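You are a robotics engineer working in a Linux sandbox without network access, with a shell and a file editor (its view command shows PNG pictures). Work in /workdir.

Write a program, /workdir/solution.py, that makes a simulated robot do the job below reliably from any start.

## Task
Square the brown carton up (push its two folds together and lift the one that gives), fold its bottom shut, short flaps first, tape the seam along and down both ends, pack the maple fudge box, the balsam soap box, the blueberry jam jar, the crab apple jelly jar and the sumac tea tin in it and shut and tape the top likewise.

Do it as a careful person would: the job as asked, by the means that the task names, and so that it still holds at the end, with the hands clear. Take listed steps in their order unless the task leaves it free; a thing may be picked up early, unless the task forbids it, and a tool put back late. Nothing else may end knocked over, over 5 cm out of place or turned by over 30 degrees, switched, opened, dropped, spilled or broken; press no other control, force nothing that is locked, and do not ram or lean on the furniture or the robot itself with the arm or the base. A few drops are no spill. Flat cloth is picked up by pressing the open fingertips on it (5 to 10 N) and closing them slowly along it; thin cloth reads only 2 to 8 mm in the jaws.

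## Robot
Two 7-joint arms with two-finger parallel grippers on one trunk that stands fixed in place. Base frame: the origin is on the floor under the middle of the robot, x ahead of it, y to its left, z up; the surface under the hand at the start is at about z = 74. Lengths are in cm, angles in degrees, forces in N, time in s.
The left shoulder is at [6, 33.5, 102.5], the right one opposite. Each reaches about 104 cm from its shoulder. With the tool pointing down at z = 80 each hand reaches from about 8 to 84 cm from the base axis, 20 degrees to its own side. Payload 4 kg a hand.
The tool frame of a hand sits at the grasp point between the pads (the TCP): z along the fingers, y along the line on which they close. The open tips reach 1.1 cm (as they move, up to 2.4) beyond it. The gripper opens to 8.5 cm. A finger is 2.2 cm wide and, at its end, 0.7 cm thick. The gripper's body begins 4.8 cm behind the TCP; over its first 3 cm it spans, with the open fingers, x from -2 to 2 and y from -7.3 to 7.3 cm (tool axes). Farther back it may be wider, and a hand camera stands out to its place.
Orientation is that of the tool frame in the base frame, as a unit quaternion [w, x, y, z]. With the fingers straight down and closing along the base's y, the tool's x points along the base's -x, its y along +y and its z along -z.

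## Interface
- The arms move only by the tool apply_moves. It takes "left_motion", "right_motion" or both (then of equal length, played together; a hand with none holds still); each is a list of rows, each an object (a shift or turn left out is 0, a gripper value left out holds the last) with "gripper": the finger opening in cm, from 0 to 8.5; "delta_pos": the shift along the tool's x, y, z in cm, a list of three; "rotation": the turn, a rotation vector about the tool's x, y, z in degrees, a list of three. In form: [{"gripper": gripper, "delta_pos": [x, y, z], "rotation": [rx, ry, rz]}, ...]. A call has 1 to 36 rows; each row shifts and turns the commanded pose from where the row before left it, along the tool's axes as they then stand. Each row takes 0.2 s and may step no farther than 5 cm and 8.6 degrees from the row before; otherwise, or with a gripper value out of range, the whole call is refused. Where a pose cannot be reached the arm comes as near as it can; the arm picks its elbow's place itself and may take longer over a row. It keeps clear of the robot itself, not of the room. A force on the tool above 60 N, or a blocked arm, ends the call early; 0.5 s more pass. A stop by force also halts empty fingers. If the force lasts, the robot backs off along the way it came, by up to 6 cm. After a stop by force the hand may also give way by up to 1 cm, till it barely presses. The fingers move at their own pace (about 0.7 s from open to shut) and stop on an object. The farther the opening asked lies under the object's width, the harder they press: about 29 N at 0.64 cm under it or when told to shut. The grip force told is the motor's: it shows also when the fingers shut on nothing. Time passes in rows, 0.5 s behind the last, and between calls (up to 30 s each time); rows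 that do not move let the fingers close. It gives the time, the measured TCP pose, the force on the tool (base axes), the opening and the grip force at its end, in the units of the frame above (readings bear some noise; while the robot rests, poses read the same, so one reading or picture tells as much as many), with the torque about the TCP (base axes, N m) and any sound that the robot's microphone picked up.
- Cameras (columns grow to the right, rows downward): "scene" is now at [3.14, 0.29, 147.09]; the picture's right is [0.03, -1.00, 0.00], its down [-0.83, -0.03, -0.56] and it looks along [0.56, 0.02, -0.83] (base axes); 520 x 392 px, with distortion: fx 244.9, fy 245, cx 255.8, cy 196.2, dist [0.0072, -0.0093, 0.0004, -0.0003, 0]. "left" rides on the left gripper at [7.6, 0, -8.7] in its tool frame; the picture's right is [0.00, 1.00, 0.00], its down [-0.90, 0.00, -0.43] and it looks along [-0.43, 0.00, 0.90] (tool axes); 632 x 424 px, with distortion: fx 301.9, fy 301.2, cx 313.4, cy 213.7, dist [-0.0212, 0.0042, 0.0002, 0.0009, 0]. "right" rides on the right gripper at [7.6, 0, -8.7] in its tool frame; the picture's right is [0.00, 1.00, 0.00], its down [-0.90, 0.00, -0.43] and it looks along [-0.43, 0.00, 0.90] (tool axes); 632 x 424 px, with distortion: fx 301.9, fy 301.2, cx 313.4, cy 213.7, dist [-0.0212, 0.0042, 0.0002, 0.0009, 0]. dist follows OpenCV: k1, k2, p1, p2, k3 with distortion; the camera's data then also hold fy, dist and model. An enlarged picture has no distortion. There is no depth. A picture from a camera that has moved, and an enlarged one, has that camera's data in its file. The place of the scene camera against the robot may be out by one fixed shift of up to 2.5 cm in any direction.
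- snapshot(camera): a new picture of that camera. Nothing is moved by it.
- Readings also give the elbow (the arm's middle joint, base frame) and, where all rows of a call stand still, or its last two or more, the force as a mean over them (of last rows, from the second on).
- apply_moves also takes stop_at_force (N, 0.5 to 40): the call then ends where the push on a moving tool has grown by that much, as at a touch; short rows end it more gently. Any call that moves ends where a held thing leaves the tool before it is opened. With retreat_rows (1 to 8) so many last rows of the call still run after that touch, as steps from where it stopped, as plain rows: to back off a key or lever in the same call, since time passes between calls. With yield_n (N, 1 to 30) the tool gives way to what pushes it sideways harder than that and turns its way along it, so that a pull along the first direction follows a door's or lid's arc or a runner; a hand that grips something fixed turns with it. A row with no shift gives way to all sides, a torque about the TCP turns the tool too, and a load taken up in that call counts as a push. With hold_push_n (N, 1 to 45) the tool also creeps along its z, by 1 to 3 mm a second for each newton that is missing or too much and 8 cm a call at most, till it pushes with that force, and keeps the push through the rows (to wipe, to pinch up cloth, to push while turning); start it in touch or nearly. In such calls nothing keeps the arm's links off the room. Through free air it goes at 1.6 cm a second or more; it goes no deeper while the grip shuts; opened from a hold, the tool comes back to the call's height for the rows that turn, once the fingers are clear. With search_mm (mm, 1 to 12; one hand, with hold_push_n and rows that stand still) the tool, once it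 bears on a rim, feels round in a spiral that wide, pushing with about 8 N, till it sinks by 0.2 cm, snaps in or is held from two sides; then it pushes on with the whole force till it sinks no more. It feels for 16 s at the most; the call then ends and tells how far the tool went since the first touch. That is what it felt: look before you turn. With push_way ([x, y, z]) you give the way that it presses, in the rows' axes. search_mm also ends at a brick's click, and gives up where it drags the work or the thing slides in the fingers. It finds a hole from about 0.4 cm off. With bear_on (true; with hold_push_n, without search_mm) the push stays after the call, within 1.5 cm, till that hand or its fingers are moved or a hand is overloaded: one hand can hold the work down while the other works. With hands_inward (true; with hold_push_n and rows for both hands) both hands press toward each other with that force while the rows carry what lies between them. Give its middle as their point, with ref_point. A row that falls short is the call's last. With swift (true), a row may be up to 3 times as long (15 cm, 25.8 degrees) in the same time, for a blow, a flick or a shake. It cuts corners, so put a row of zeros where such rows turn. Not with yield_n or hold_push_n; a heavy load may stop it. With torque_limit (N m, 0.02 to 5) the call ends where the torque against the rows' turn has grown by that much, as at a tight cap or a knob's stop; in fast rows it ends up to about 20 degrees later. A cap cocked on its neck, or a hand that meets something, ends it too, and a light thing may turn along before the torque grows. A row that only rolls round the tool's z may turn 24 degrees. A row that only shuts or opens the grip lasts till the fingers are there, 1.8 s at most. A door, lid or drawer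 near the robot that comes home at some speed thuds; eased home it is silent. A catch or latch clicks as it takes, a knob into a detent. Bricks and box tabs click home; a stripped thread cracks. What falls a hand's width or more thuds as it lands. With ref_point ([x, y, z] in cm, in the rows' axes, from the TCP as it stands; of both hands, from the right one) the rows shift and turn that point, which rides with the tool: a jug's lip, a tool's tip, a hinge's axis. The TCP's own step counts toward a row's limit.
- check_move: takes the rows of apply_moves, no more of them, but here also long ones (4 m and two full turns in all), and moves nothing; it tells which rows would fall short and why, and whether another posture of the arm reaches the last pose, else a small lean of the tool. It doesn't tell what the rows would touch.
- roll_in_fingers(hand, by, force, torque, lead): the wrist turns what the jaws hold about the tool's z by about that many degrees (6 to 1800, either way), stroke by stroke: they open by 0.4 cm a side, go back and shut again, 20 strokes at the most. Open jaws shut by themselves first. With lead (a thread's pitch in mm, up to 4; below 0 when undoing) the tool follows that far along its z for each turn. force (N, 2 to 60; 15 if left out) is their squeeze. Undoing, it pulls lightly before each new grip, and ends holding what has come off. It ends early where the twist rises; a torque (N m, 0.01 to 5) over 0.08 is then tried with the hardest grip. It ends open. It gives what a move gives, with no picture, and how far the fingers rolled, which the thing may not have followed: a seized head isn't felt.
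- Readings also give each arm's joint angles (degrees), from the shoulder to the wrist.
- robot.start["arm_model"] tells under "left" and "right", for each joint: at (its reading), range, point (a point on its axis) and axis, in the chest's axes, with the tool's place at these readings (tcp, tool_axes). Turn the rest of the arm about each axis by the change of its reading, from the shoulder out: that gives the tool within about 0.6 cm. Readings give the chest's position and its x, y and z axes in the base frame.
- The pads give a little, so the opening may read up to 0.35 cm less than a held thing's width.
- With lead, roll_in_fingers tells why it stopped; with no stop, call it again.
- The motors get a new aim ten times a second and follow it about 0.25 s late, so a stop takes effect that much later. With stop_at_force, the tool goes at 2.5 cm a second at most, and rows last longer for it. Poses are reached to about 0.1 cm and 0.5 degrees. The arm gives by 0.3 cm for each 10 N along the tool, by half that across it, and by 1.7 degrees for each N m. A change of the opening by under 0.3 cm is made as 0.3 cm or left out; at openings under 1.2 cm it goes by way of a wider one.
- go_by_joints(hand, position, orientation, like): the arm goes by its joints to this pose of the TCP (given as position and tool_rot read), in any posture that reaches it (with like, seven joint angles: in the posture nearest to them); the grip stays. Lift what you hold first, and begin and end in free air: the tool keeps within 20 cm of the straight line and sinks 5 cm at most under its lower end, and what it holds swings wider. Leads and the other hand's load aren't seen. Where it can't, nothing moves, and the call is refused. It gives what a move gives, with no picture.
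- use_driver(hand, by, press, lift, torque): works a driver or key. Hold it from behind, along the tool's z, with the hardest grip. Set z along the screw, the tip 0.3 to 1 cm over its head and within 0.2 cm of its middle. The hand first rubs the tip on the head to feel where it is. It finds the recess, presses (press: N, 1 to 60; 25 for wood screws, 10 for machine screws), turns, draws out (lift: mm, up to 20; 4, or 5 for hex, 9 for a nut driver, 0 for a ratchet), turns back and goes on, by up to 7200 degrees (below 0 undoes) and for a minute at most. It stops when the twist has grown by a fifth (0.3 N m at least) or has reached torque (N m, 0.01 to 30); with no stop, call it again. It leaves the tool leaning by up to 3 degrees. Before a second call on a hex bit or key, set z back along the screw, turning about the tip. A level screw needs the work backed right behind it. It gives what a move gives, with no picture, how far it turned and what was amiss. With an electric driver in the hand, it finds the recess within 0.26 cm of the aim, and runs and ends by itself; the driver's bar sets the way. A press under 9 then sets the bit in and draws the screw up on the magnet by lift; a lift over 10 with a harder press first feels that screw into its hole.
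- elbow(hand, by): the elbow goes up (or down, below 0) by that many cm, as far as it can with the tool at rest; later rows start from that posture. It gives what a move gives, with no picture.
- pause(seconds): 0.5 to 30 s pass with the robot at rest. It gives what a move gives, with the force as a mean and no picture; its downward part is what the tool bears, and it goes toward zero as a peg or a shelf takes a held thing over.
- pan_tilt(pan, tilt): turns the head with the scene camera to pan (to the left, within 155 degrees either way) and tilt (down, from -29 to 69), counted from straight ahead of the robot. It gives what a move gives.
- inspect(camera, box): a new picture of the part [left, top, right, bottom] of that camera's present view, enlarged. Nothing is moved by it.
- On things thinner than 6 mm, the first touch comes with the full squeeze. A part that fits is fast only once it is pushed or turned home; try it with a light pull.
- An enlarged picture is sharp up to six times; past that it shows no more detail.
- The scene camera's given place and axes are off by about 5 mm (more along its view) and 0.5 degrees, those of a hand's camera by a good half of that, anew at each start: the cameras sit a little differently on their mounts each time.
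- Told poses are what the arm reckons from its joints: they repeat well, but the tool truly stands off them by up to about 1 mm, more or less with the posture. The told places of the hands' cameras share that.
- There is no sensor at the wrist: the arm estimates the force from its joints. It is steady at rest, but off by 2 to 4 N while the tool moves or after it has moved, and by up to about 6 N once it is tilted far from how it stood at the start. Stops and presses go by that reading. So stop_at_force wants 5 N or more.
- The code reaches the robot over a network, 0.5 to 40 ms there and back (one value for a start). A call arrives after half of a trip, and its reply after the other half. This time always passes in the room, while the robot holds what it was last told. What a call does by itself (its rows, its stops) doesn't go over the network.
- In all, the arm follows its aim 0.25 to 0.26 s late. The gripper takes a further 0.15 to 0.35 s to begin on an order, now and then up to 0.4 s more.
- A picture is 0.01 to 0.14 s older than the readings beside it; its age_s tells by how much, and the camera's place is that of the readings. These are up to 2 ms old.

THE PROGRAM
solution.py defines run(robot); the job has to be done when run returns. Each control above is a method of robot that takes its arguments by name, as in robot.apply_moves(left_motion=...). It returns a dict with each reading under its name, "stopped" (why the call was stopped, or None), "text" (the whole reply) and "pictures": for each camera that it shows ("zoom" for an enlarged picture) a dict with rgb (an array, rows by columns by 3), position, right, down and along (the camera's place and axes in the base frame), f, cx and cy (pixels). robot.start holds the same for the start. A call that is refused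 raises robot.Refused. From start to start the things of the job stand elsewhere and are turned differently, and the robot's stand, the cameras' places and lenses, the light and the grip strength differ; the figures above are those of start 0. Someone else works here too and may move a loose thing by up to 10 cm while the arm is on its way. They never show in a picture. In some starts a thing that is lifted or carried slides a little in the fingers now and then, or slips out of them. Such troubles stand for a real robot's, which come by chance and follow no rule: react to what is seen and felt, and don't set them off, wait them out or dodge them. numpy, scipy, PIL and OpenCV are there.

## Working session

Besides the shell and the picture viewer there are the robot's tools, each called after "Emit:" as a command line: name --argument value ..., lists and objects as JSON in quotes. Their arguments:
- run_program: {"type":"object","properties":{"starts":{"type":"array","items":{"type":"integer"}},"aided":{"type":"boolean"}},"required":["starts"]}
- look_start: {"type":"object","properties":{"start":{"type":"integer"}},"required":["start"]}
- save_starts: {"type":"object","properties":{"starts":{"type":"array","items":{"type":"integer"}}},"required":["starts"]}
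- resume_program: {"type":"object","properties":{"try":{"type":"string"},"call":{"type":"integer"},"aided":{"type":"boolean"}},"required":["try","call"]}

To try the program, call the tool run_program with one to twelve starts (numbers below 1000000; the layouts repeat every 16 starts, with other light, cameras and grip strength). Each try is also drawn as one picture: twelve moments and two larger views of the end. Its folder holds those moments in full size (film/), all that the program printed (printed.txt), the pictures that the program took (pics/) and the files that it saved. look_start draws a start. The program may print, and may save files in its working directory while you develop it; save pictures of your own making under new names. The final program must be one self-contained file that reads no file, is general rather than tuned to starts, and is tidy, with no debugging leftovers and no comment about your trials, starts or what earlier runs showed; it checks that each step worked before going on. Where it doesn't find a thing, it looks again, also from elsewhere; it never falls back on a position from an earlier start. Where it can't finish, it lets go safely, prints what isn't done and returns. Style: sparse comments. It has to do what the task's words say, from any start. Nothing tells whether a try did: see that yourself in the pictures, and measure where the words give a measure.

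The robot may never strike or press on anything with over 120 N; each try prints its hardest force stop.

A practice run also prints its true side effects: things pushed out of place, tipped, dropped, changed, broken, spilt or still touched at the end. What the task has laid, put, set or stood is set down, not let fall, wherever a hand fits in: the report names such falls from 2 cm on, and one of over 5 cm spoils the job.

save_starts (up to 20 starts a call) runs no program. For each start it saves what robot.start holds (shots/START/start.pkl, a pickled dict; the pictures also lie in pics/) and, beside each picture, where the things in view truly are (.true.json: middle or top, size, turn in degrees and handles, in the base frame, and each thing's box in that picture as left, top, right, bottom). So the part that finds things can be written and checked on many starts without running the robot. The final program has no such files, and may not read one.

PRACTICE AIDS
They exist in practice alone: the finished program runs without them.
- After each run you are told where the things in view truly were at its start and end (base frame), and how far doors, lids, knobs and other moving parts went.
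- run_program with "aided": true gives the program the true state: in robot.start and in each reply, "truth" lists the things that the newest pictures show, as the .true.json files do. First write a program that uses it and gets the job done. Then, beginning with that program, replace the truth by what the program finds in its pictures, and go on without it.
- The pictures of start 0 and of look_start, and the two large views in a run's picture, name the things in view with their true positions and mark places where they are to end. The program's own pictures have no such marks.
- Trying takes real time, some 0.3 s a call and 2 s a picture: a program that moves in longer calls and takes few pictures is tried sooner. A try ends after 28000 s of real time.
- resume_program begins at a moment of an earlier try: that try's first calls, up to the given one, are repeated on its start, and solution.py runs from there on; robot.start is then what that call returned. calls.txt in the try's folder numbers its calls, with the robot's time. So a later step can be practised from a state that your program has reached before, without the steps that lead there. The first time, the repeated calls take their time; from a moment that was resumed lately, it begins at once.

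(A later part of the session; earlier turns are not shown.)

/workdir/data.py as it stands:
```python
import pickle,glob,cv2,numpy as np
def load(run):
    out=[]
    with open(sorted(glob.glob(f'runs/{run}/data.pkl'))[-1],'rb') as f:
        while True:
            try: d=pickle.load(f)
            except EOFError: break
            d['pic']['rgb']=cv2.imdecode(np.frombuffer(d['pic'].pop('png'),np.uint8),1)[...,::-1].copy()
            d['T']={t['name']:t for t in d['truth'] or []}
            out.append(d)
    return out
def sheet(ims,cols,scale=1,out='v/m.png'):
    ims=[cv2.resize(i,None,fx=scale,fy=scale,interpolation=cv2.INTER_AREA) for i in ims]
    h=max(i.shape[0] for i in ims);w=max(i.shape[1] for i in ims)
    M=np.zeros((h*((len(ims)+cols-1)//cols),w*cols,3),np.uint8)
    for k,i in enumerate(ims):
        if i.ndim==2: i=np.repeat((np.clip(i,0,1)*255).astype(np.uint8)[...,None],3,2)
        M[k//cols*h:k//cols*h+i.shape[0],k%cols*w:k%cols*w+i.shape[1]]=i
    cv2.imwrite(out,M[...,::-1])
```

```bash
cd /workdir && cat src/dev_run.py src/dev_check.py b.py x_tape.py mock.py mall.sh ed.py lg
```

```text
import base64, json, pickle, sys, time, traceback
LOG = open('log.txt', 'w')
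TT = {}
CALLS = [0]


def log(*a):
    print(*a, file=LOG, flush=True)


def keep(kind, r, T=None):
    for cam, pic in r['pictures'].items():
        pic = dict(pic)
        pic['png'] = cv2.imencode('.png', pic.pop('rgb')[..., ::-1])[1].tobytes()
        with open('data.pkl', 'ab') as f:
            pickle.dump({'kind': kind, 'cam': cam, 'call': CALLS[0], 'pic': pic, 'truth': r.get('truth'),
                         'now': {k: v for k, v in r.items() if k not in ('pictures', 'truth', 'text')}}, f)


def brief(truth):
    T = {t['name'].replace('brown carton ', ''): t for t in truth or []}
    c = T.get('brown carton')
    ab = lambda n: ''.join(w[0] for w in n.split())
    return (('%s %s/%s ' % (c['centre'], round(c['yaw']), c['tilt']) if c else '') +
            ' '.join('%s=%.0f' % (ab(n), t['now']) for n, t in sorted(T.items()) if 'now' in t and ('lap' in n or n == 'left wall')))


class Counted:
    def __init__(self, robot):
        self._r, self.start, self.Refused, self.step = robot, robot.start, robot.Refused, -1

    def __getattr__(self, name):
        f = getattr(self._r, name)

        def call(**kw):
            CALLS[0] += 1
            where = [fr for fr in traceback.extract_stack()[:-1] if fr.name not in ('move', 'go', 'swing', 'grip', 'bear', 'lift_off', 'roll', 'travel', 'see', 'park', 'carry_gun', 'runs')][-1]
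            try:
                r = f(**kw)
            except self.Refused as e:
                log(CALLS[0], name, 'REFUSED', str(e)[:150])
                raise
            if r.get('truth'):
                TT.update({t['name']: dict(t, call=CALLS[0]) for t in r['truth']})
            if name in ('snapshot', 'inspect'):
                keep([fr.name for fr in traceback.extract_stack()[:-1] if fr.name not in ('wide', 'close_up', 'from_hand', '<listcomp>')][-1], r)
                return r
            hs = [h for h in HANDS if h + '_motion' in kw or kw.get('hand') == h]
            text = ' '.join('%s%s F%s g%.1f/%.0f' % (h[0], np.round(r[h + '_position'], 1).tolist(), np.round(r[h + '_force']).astype(int).tolist(), r[h + '_finger_gap'], r[h + '_grip_force']) for h in hs).replace(', ', ',')
            log(CALLS[0], 't%.0f' % r.get('time_s', 0), '%s:%d' % (where.name, where.lineno), name[:4], text, r.get('stopped') or '', r.get('heard') or '',
                *[k for k in r if 'reach' in k], *(['q%s' % np.round(r[h + '_joint angles']).astype(int).tolist() for h in hs] if name != 'apply_moves' or any('reach' in k for k in r) else []), *(['like%s' % np.round(kw['like']).astype(int).tolist()] if 'like' in kw and np.abs(A(kw['like']) - r[hs[0] + '_joint angles']).max() > 8 else []), brief(r.get('truth')) if not hs or (self.step in TRUTH) else '')
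            if name == 'apply_moves' and self.step in SNAP:
                CALLS[0] += 1
                s = self._r.inspect(camera='scene', box=BOX) if BOX else self._r.snapshot(camera='scene')
                log('   ', CALLS[0], brief(s.get('truth')))
            return r
        return call


def run(robot):
    robot = Counted(robot)
    job = Job(robot)
    if STATE:
        st = pickle.loads(base64.b64decode(STATE))
        CALLS[0] = st['calls']
        fix = lambda v: Spot(*v[1:]) if isinstance(v, tuple) and len(v) and isinstance(v[0], str) and v[0] == 'Spot' else {k: fix(x) for k, x in v.items()} if isinstance(v, dict) else tuple(map(fix, v)) if isinstance(v, tuple) else v
        job.__dict__.update(fix(st['job'])); job.eyes.__dict__.update(fix(st['eyes']))
        job.hands.blocks, job.hands.aim = st['blocks'], st['aim']
    for i, (name, step) in enumerate(job.steps()):
        if not FIRST <= i <= LAST:
            continue
        robot.step = i
        flat = lambda v: ('Spot', v.c, v.yaw) if isinstance(v, Spot) else {k: flat(x) for k, x in v.items()} if isinstance(v, dict) else tuple(map(flat, v)) if isinstance(v, tuple) else v
        part = lambda o: flat({k: v for k, v in o.__dict__.items() if k not in ('hands', 'eyes', 'robot')})
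        pickle.dump({'calls': CALLS[0], 'job': part(job), 'eyes': part(job.eyes), 'blocks': job.hands.blocks, 'aim': job.hands.aim}, open('state%d.pkl' % i, 'wb'))
        log('=== step', i, name, 'after call', CALLS[0])
        try:
            job.do(step) if hasattr(job, 'do') else step()
        except (Trouble, robot.Refused) as trouble:
            print('Stopped in step', i, name, ':', trouble, 'line', traceback.extract_tb(sys.exc_info()[2])[-2].lineno, 'call', CALLS[0])
            log('STOP', trouble)
            robot.snapshot(camera='scene')
            job.let_go()
            break
    else:
        i += 1
        pickle.dump({'calls': CALLS[0], 'job': part(job), 'eyes': part(job.eyes), 'blocks': job.hands.blocks, 'aim': job.hands.aim}, open('state%d.pkl' % (LAST + 1), 'wb'))
        print('done; calls', CALLS[0], 'cpu %.0f' % time.process_time())
    robot.snapshot(camera='scene')


def peek(job, hand='right'):
    hands, box = job.hands, job.box
    for end in (1, -1):
        pose = box.at(end * (HALF_LONG + 3), 0, 3.5), leaning(end * box.s, 0)
        try:
            hands.travel(hand, [shifted(pose, UP * 5), pose], gap=8.5)
            hands.go(**{hand: pose})
            r = hands.robot.snapshot(camera=hand)
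            cv2.imwrite('peek%d_%d.png' % (CALLS[0], end), r['pictures'][hand]['rgb'][..., ::-1])
            hands.go(**{hand: shifted(pose, UP * 5)})
        except Trouble as t:
            log('PEEK', t)
    hands.park(hand)
    v = job.eyes.close_up(box, HALF_LONG + 3, HALF_WIDE + 3, box.c[2])


def tspot(n, z=TABLE):
    T = TT
    if n not in T:
        return None
    t = T[n]
    if n == 'brown carton' and z == TABLE:
        f = Spot(at_height(t['centre'], TABLE), t['yaw'] + 90); return Spot(f.at(l=-8.5), f.yaw)
    if n == 'brown carton':
        g = lambda k: A(T[n + k]['centre']) if n + k in T and T[n + k]['call'] >= t['call'] - 2 else None
        f, yaw = g(''), t['yaw']
        if g(' back wall') is not None:
            return Spot(at_height((f + g(' back wall')) / 2, z), yaw)
        for k in (' left wall', ' right wall', ' left top flap', ' right top flap'):
            if g(k) is not None:
                s = frame(yaw)[0]
                return Spot(at_height(g(k) - s * 12 * np.sign((g(k) - f) @ s), z), yaw)
        return None
    if n == 'red tape gun':
        g = Spot(at_height(t['centre'], GUN_LEVEL), t['yaw']); return Spot(g.at(-8.9, -1.67), g.yaw)
    return Spot(at_height(t['centre'], TABLE), t['yaw'])


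SCORE = [0]
_fit = fit


def fit(*a, **k):
    r = _fit(*a, **k); SCORE[0] = r[1]
    return r


def report(what, n, found, z=TABLE):
    t = tspot(n, z)
    if not found or not t:
        return log('EYE', CALLS[0], what, found and (found.c.round(1).tolist(), round(found.yaw)), 'score %.2f' % SCORE[0])
    log('EYE', CALLS[0], what, found.c[:2].round(1).tolist(), round(found.yaw), 'err', (-found.local(t.c)).round(2).tolist(),
        '%.1f' % (wrap(found.yaw - t.yaw, 180) if 'jar' not in n and 'tin' not in n else 0), 'score %.2f' % SCORE[0])


def checked(method, thing):
    f = getattr(Eyes, method)

    def call(self, *a, **k):
        r = f(self, *a, **k)
        if method == 'find_good':
            report('good ' + a[1][:5], a[1], r)
        elif method in ('between_fingers', 'in_carton'):
            report(method + ' ' + a[0][:5], a[0], r)
        elif method == 'carton':
            report(method, thing, r, a[0].c[2]) if a[1] < 13 else log('EYE', CALLS[0], 'tube', r and ((r.c - a[0].c).round(1).tolist(), round(r.yaw - a[0].yaw, 1)), 'score %.2f' % SCORE[0])
        elif thing:
            report(method, thing, r)
        else:
            log('EYE', CALLS[0], method, [(x.c.round(1).tolist(), round(x.yaw)) for x in r] if isinstance(r, tuple) else
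                (r.c.round(1).tolist(), round(r.yaw)) if isinstance(r, Spot) else r if r is None else np.round(r, 2), 'score %.2f' % SCORE[0])
        if method == 'measure_cameras':
            log('EYE shifts', {k: v.round(2).tolist() for k, v in self.shift.items()}, round(self.turn, 2))
        return r
    setattr(Eyes, method, call)


for _m, _t in (('flat_from_above', 'brown carton'), ('measure_hand_camera', 'brown carton'), ('measure_cameras', 'brown carton'), ('flat', 'brown carton'),
               ('carton', 'brown carton'), ('find_good', ''), ('gun', 'red tape gun'), ('gun_from_above', 'red tape gun'), ('leaflet', ''), ('borders', ''), ('gun_in_hand', ''), ('between_fingers', ''), ('in_carton', '')):
    checked(_m, _t)
#!/usr/bin/env python3
"""b.py [final] [eyes=dev|real] [from=RUN:STEP] [last=N] [snap=1,2] [box=l,t,r,b] [x=extra.py]"""
import sys,glob,pickle,base64,ast
o=dict(a.split('=') if '=' in a else (a,1) for a in sys.argv[1:])
rd=lambda f:open('src/'+f).read()
if 'final' in o: s=rd('a_kin.py')+rd('b_hands.py')+rd('c_eyes.py')+rd('d_job.py')
else:
    e=rd('dev_eyes.py') if o.get('eyes','real')=='dev' else rd('c_eyes.py')+rd('dev_check.py')
    s=rd('a_kin.py')+rd('b_hands.py')+e+rd('d_job.py')+rd('dev_run.py')
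    if 'x' in o: s+=open(o['x']).read()
    state,first=None,0
    if 'from' in o:
        run,first=o['from'].split(':'); first=int(first); d=sorted(glob.glob(f'runs/{run}*'))[-1]
        raw=open(f'{d}/state{first}.pkl','rb').read(); state=base64.b64encode(raw).decode()
        print('resume',d,'call',pickle.loads(raw)['calls'])
    ints=lambda k:[int(x) for x in o[k].split(',')] if k in o else []
    s+=f"\n\nSTATE={state!r}\nFIRST,LAST={first},{int(o.get('last',99))}\nSNAP={ints('snap')}\nTRUTH={ints('truth')}\nBOX={ints('box')}\n"
ast.parse(s); open('solution.py','w').write(s)


def x_tape(self):
    hands, box = self.hands, self.box
    self.take_gun()
    s = box.s

    def runs(poses, step, tag=''):
        hands.heard = ''
        self.carry_gun(poses, step)
        log('X', tag, 'Tl %.2f' % (hands.torque('right') @ box.l), 'Fs %.1f Fz %.1f' % (hands.force('right') @ s, hands.force('right')[2]), 'g%.2f' % hands.gap('right'), hands.heard)

    def far(depth, below):
        return self.on_far(box, depth, below, -88, 0)

    self.carry_gun([far(-1.4, -2)], 3, 8)
    self.watch_gun()
    for d in (1.25, 1.4, 1.55, 1.7):
        runs([far(-1.3, 1), far(-1.3, 5.5), far(0, 5.5)], 2, 'free')
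        runs([far(d, 5.5)], 0.15, 'set %.2f' % d)
        runs([far(d, 1)], 0.5, 'run')
    for d in (1.2, 0.8, 0.5):
        runs([far(-1.3, 1), far(-1.3, -9), far(-1.3, 5.5), far(0, 5.5)], 3, 'free')
        runs([far(2, 5.5)], 0.3, 'set 2')
        runs([far(d, 5.5)], 0.3, 'less %.2f' % d)
        runs([far(d, 1)], 0.5, 'run')
    runs([far(-1.3, 1), far(-1.3, -9), far(-1.3, 5.5), far(0, 5.5)], 3, 'free')
    runs([far(2, 5.5)], 0.3, 'set 2')
    runs([far(0, 5.5), far(0, 1)], 0.5, 'skip')
    runs([far(2, 1)], 0.3, 'set 2 further up')
    self.carry_gun([far(-1.4, 1), far(-1.4, -2), self.beside], 3, 8)
    self.put_gun_back()
    hands.grip(right=5)


Job.tape = x_tape
import sys,time,copy,vis0,traceback
src=''.join(open('src/'+f).read() for f in ('a_kin.py','b_hands.py','c_eyes.py','d_job.py'))
exec(compile(src,'all.py','exec')); open('all.py','w').write(src)
EDGE=[32.5,18,32.5,18,23,33,27.5,23,18,18,32.5,22.5,22.5,18,18,28]
FOOT={0:(85,-20,0),2:(85,-10,0),5:(78,-15,0),6:(73,-15,0),10:(83,-25,0),15:(77,-10,0)}
import json,os
LAY=json.load(open('layouts.json')) if os.path.exists('layouts.json') else {}
class Refused(Exception): pass
class Mock:
    Refused=Refused
    def __init__(s,k):
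        s.k=k; s.start=vis0.start(k); s.arm={h:Arm(s.start,h) for h in HANDS}
        s.q={h:np.radians([s.start[h+'_joint angles']]) for h in HANDS}
        s.cmd={h:tuple(x[0] for x in s.arm[h].forward(s.q[h])[:2]) for h in HANDS}
        s.gap={h:8.5 for h in HANDS}; s.calls=0; s.shut={h:0 for h in HANDS}; s.rows=0; s.swings=0; s.log={}; s.worst={}; s.stage=''; s.job=None
    def reply(s,**kw):
        r={'stopped':None,'heard':'rip snap',**kw}
        for h in HANDS:
            x,y,z,w=Rot.from_matrix(s.cmd[h][1]).as_quat()
            r.update({h+'_position':s.cmd[h][0].tolist(),h+'_tool_rot':[w,x,y,z],h+'_force':[0,0,0],h+'_torque':[0,0,0],h+'_finger_gap':s.gap[h]+0.2,h+'_grip_force':20*s.shut[h],h+'_joint angles':np.degrees(s.q[h][0]).tolist()})
        s.calls+=1
        return r
    def note(s,key,v):
        d=s.log.setdefault(s.stage,{}); d[key]=min(d.get(key,99),v)
    def watch(s):
        H=s.job.hands; B={h:H.balls(h,s.q[h])[0] for h in HANDS}
        G=norm(B['left'][:,None]-B['right'])-BALL_RADII-BALL_RADII[:,None]
        s.note('hands',min(G[:10].min(),G[:,:10].min())); G[:10]=99; G[:,:10]=99; s.note('arms',G.min())
        if G.min()<s.log[s.stage].get('arms',99)+1e-9: s.worst[s.stage]=(np.unravel_index(G.argmin(),G.shape),[f.lineno for f in traceback.extract_stack() if f.name in ('shut','tape','lock','square','tumble','pack')][-1:],{h:np.degrees(s.q[h][0]).round().astype(int).tolist() for h in HANDS})
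        for h in HANDS:
            b=B[h]
            s.note('post',min((np.hypot(norm(b[:-2,:2]-f),np.maximum(b[:-2,2]-t,0))-r-BALL_RADII[:-2]).min() for f,t,r in POSTS))
            s.note('low',(b[5:,2]-BALL_RADII[5:]).min()-74)
            s.note('room',np.degrees(np.minimum(s.q[h]-s.arm[h].low,s.arm[h].high-s.q[h])).min())
            s.note('-strain',-s.arm[h].strain(s.q[h])[0])
            if 'leaflet' in H.blocks:
                c,ax,hf=H.blocks['leaflet']; s.note('leaf',(norm(np.maximum(np.abs((b-c)@ax)-hf,0))-BALL_RADII).min())
    def apply_moves(s,left_motion=None,right_motion=None,**kw):
        M={h:m for h,m in (('left',left_motion),('right',right_motion)) if m}
        n=len(next(iter(M.values()))); assert n<=36
        for i in range(n):
            for h,m in M.items():
                r=m[i]; p,R=s.cmd[h]
                assert norm(A(r['delta_pos']))<=5 and norm(A(r['rotation']))<=8.6
                s.cmd[h]=p+R@r['delta_pos'],R@Rot.from_rotvec(np.radians(r['rotation'])).as_matrix()
                if 'gripper' in r: s.shut[h]=r['gripper']<s.gap[h]
                s.gap[h]=r.get('gripper',s.gap[h])
                s.q[h],ok=s.arm[h].solve(s.cmd[h],s.q[h],12)
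                if not ok[0]:
                    print('   SHORT',s.stage,h,s.cmd[h][0].round(1),s.cmd[h][1][:,2].round(2),np.degrees(s.q[h][0]).round())
                    return s.reply(**{h+' hand out of reach':1})
            s.rows+=1
            if i%2==0 or i==n-1: s.watch()
        return s.reply()
    def go_by_joints(s,hand,position,orientation,like):
        w,x,y,z=orientation; s.cmd[hand]=A(position),Rot.from_quat([x,y,z,w]).as_matrix()
        s.q[hand],ok=s.arm[hand].solve(s.cmd[hand],np.radians([like]),20); assert ok[0]
        s.swings+=1
        return s.reply()
class Eyes(Eyes):
    def __init__(s,robot,hands):
        super().__init__(robot,hands); s.k=robot.k; T=s.T=vis0.truth(s.k); s.T.update(LAY.get(str(s.k),{}))
        c=T['brown carton']; y0=c['yaw']+90
        front=Spot(at_height(c['centre'],TABLE),y0); s.F=Spot(front.at(l=-8.5),y0)
< truncated lines 292-311 >
..._fingers(s,*a): pass
    def in_carton(s,*a): pass
def fit(*a,**k): return None
LEFT=[47,36,58,58,42,52,58,52,42,52,42,58,42,42,42,45]
class MJ(Job):
    def expect(s,ok,t,k=Trouble):
        if 'reach' in t or 'free place' in t or 'tape does' in t or 'packed' in t: Job.expect(s,ok,t)
    def shift_flat(s,by): s.eyes.F=Spot(s.flat.at(l=by),s.flat.yaw); s.moved.append('flat+%.1f'%by); Job.shift_flat(s,by)
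    def feel_wall(s,pose_at,sign): s.hands.go(right=pose_at(0)); return 0
    def set_aside(s,n):
        a=s.goods[n].c; Job.set_aside(s,n); s.moved.append('%s%s>%s'%(n[:4],a[:2].round().astype(int).tolist(),s.goods[n].c[:2].round().astype(int).tolist()))
def why(H,hand,poses):
    for n in range(1,len(poses)+1):
        if not len(H.rate(hand,poses[:n])[0]):
            return '%s pose %d/%d %s z%s x%s alone:%d'%(hand,n,len(poses),poses[n-1][0].round(1),poses[n-1][1][:,2].round(2),poses[n-1][1][:,0].round(2),len(H.rate(hand,poses[n-1:n])[0]))
    return hand+' reachable; cost %.1f'%H.cost(hand,poses)
def best(s,options):
    try: return Job.best(s,options)
    except Trouble:
        for o in options[:6]: print('      ',*[why(s.hands,h,o[h]) for h in HANDS if h in o])
        raise
MJ.best=best
_travel=Hands.travel
def travel(s,hand,poses,gap=None):
    try: return _travel(s,hand,poses,gap)
    except Trouble:
        print('      ',why(s,hand,poses),'clear',s.clearance(hand,s.rate(hand,poses)[0][:4]).round(1) if len(s.rate(hand,poses)[0]) else '',s.clearance(hand,s.joints(hand)[None])); raise
Hands.travel=travel
if __name__=='__main__':
  for k in map(int,sys.argv[1:]):
    r=Mock(k); j=r.job=MJ(r); j.moved=[]; t0=time.time(); res='ok'
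    for name,step in j.steps():
        r.stage=name
        try: step()
        except Trouble as t: res='FAIL %s: %s'%(name,t); break
    print(k,res,'work',j.work.c[:2].round(1),round(j.work.yaw),'calls',r.calls,'rows',r.rows,'swings',r.swings,'T~%d'%(r.rows*0.2+r.swings*4.5+(r.calls-r.swings)*0.6),'cpu %.0f'%(time.time()-t0),*j.moved)
    lim={'hands':-2.5,'arms':1,'post':3,'low':6,'-strain':-99,'room':5,'leaf':2}
    for st,d in r.log.items():
        bad={a:round(float(v),1) for a,v in d.items() if v<lim[a]}
        if bad: print('    ',st,bad,*([[int(i) for i in r.worst[st][0]],r.worst[st][1],r.worst[st][2]] if 'arms' in bad and os.environ.get('V') else []))
(python3 mock.py 0 1 2 3 4 5 6 7 > /tmp/a.txt & python3 mock.py 8 9 10 11 12 13 14 15 > /tmp/b.txt; wait; cat /tmp/a.txt /tmp/b.txt)
class F:
    def __init__(s,f): s.f='src/'+f if '/' not in f else f; s.s=open(s.f).read()
    def __call__(s,a,b,n=1):
        assert s.s.count(a)==n,(s.s.count(a),a)
        s.s=s.s.replace(a,b); open(s.f,'w').write(s.s)
    def cut(s,a,b,new):
        i=s.s.index(a); j=s.s.index(b,i) if b else len(s.s); s.s=s.s[:i]+new+s.s[j:]; open(s.f,'w').write(s.s)
#!/bin/bash
# lg RUN_START from to [width]
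awk -v a=$2 -v b=$3 '{n=($1=="EYE")?$2:$1} n+0>=a && n+0<=b' runs/$1*/log.txt | sed 's/, /,/g; s/ appl / /; s/the commanded pose is now.*//; s/the held thing left the tool/LEFT/' | cut -c1-${4:-130}
## REAL PROGRAM in src/ (a_kin, b_hands, c_eyes, d_job; dev_*.py only for practice); build with ./b.sh; mock.py = offline reach check
work pose ridge (tape reach): x=clip(48,edge+15.5,foot-18); y=-10-1.5(x-46); yaw=19-2.2(x-46)
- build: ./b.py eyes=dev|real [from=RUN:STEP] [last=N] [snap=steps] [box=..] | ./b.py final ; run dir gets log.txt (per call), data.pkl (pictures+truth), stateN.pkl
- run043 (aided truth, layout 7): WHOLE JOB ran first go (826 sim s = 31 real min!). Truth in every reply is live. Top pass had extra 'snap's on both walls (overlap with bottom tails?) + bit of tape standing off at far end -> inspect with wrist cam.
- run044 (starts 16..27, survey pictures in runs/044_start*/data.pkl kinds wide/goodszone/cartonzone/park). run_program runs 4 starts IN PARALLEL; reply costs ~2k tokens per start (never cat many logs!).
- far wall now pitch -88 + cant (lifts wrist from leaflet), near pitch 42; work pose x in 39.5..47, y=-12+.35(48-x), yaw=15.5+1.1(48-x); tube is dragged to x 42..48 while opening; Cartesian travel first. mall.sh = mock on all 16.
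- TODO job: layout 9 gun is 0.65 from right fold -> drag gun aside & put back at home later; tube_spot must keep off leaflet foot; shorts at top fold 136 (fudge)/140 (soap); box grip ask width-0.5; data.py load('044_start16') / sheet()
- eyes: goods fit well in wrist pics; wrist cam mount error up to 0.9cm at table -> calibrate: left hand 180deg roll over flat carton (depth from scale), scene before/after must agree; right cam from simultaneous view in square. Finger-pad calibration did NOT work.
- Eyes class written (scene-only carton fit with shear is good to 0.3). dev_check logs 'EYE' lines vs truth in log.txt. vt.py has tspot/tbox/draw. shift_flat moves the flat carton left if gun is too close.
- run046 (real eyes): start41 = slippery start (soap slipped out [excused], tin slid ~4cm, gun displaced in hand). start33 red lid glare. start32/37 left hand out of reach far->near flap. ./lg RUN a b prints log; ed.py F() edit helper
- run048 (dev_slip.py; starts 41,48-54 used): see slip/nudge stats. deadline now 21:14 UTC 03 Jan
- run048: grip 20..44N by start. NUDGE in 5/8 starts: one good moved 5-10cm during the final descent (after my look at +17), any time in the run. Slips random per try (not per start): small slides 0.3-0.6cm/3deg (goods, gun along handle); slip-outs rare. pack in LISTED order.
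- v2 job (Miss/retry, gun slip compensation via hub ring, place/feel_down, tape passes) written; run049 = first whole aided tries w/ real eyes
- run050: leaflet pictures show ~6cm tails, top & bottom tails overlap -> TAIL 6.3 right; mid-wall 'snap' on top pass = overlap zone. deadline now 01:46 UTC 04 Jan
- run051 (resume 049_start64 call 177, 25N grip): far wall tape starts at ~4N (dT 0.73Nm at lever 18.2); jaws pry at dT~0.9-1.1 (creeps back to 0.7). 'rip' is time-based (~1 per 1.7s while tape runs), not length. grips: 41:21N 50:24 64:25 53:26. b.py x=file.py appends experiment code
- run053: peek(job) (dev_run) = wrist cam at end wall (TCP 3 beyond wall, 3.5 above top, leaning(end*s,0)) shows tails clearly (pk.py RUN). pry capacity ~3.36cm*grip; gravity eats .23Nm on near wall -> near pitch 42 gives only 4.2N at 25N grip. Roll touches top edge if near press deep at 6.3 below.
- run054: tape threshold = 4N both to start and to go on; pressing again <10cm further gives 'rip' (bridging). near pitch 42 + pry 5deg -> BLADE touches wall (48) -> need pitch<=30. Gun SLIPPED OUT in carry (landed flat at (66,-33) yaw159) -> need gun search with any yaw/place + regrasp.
```

```bash
cd /workdir && cat t_pitch.py; sed -n 66,90p mock.py; cat t_box.py; cat pk.py; nproc; ls runs | tail -20
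```

```text
import sys
from mock import *
def setup(k):
    r=Mock(k); j=r.job=MJ(r); j.find_leaflet(); j.edge=EDGE[k]; return j
def test(j,x,y,yaw,p):
    H=j.hands; worst=0; room=99
    for z in (ON_FLAPS,ON_BOTTOM):
        box=Spot([x,y,z],yaw); top=box.at(z=CARD/2); s=box.s; far,near=top+s*HALF_LONG,top-s*HALF_LONG
        c=j.cant(box)
        way=[j.on_far(box,-1.4,-2,-88,c),j.on_far(box,-1.3,TAIL,-88,c),j.on_far(box,2,0,-82,0),j.roller_at(far,UP,-s,-35),j.roller_at(near,UP,-s,-52),
             j.roller_at(near-s*1.6+UP*.6,-s,-UP,p),j.roller_at(near-s*1.5-UP*1.5,-s,-UP,p),j.roller_at(near+s*.5-UP*TAIL,-s,-UP,p),j.roller_at(near-s*1-UP*TAIL,-s,-UP,p)]
        q=H.arm['right'].postures(way[0])
        worst=max(worst,H.arm['right'].follow(way,q).min() if len(q) else np.inf)
        for P,R in way[-4:]:
            b=np.vstack([HAND_BALLS,[[-10,0,0,1.8],[-6,0,0,1.8]]]); w=P+b[:,:3]@R.T
            room=min(room,(np.hypot(norm(w[:,:2]-[6,-33.5]),np.maximum(w[:,2]-103,0))-5-b[:,3]).min())
    return worst,room
if __name__=='__main__':
  for k in range(16):
    j=setup(k); nearest=np.clip(j.edge+15.5,39.5,51)
    for x in np.linspace(max(47,nearest),nearest,16):
        W=Spot([x,-12+0.35*(48-x),TABLE],15.5+1.1*(48-x))
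        if j.behind(Spot(at_height(W.c,ON_BOTTOM),W.yaw),0)>2.5: break
    print(k,'edge',j.edge,'foot',j.leaflet.c[:2].round(0),round(j.leaflet.yaw),'x %.1f'%x,'behind %.1f'%j.behind(Spot(at_height(W.c,ON_BOTTOM),W.yaw),0),*['p%d:%.1f/%.1f'%(p,*test(j,x,W.c[1],W.yaw,p)) for p in (10,20,30,42)])
        else: g=Spot(at_height(front.c+[3,-42,0],GUN_LEVEL),y0+5)
        s.G=Spot(g.at(-8.5,-2.0),g.yaw)
    def face(s,p): pass
    def from_hand(s,h): pass
    def sure(s,f,l=0): return s.F
    def flat_from_above(s,depth=0): return s.F
    def leaflet(s):
        T=s.T
        if 'carton leaflet' in T: L=Spot(at_height(T['carton leaflet']['centre'],TABLE),T['carton leaflet']['yaw']+90); return Spot(L.at(-8.9),L.yaw)
        return Spot([*FOOT[s.k][:2],TABLE],0)
    def borders(s,th): return Spot([EDGE[s.k],0,TABLE],0),Spot([0,LEFT[s.k],TABLE],-90)
    def goods(s,g): return g if g is not GOODS else {n:Spot(at_height(s.T[n]['centre'],TABLE),s.T[n]['yaw']) for n in GOODS}
    def good(s,n,g): return g[n]
    def flat(s,p): return p
    def gun(s,p): return p
    def gun_from_above(s): return s.G
    def carton(s,p,*a): return p
    def gun_in_hand(s): return np.zeros(4)
    def between_fingers(s,*a): pass
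    def in_carton(s,*a): pass
def fit(*a,**k): return None
LEFT=[47,36,58,58,42,52,58,52,42,52,42,58,42,42,42,45]
class MJ(Job):
    def expect(s,ok,t,k=Trouble):
        if 'reach' in t or 'free place' in t or 'tape does' in t or 'packed' in t: Job.expect(s,ok,t)
from vt import *
import pickle
def cases(runs):
    for run in runs:
        D=load(run); st=pickle.load(open(f'runs/{run}/state1.pkl','rb'))['eyes']
        steps=sorted((pickle.load(open(f,'rb'))['calls'],int(f.split('state')[1][:-4])) for f in __import__('glob').glob(f'runs/{run}/state*.pkl'))
        Z=[d for d in D if d['kind']=='carton']
        for a,b in zip(Z[::2],Z[1::2]):
            step=[s for c,s in steps if c<b['call']][-1]
            if step==4: continue
            z=ON_FLAPS if step<8 else ON_BOTTOM; top=z+(CARD/2 if step==7 else FLAP)
            t=tbox(b['T'],z) if 'brown carton' in b['T'] else None
            if t: yield run,b['call'],step,View(a['pic'],st['shift']['scene'],st['turn']),View(b['pic'],st['shift']['scene'],st['turn']),b,t,top
if __name__=='__main__':
    ims=[]
    for run,call,step,va,v,d,t,top in cases(['049_start64','049_start60']):
        if (run[-2:],call) in (('64',290),('64',265),('60',104),('64',378)):
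            W=[x for n,x in d['T'].items() if 'wall' in n]
            shapes=[carton_shape(HALF_LONG,HALF_WIDE,TABLE-t.c[2],top-t.c[2],sh) for sh in range(-6,7,2)]
            fs=[fit([v],s,[t],1.5,3) for s in shapes]
            print(run,call,[(round(f[1],2),round(f[0].yaw-t.yaw,1)) for f in fs],[(x['name'][13:],x['now']) for x in W])
            k=int(np.argmax([f[1] for f in fs])); im=d['pic']['rgb'].copy()
            draw(im,v,shapes[k],fs[k][0]); draw(im,v,shapes[3],t,(0,255,255)); ims.append(im)
    sheet(ims,2,1)
import cv2,glob,sys,numpy as np
from data import *
ims=[]
for run in sys.argv[1:]:
    ims+=[cv2.imread(f)[:330,150:480,::-1] for f in sorted(glob.glob(f'runs/{run}/peek*'))]
sheet(ims,4,1)
2
046_start37
046_start41
047_start32
048_start41
048_start48
048_start49
048_start50
048_start51
048_start52
048_start53
048_start54
049_start57
049_start60
049_start64
049_start65
050_start57
051_start64
052_start64
053_start64
054_start64
```

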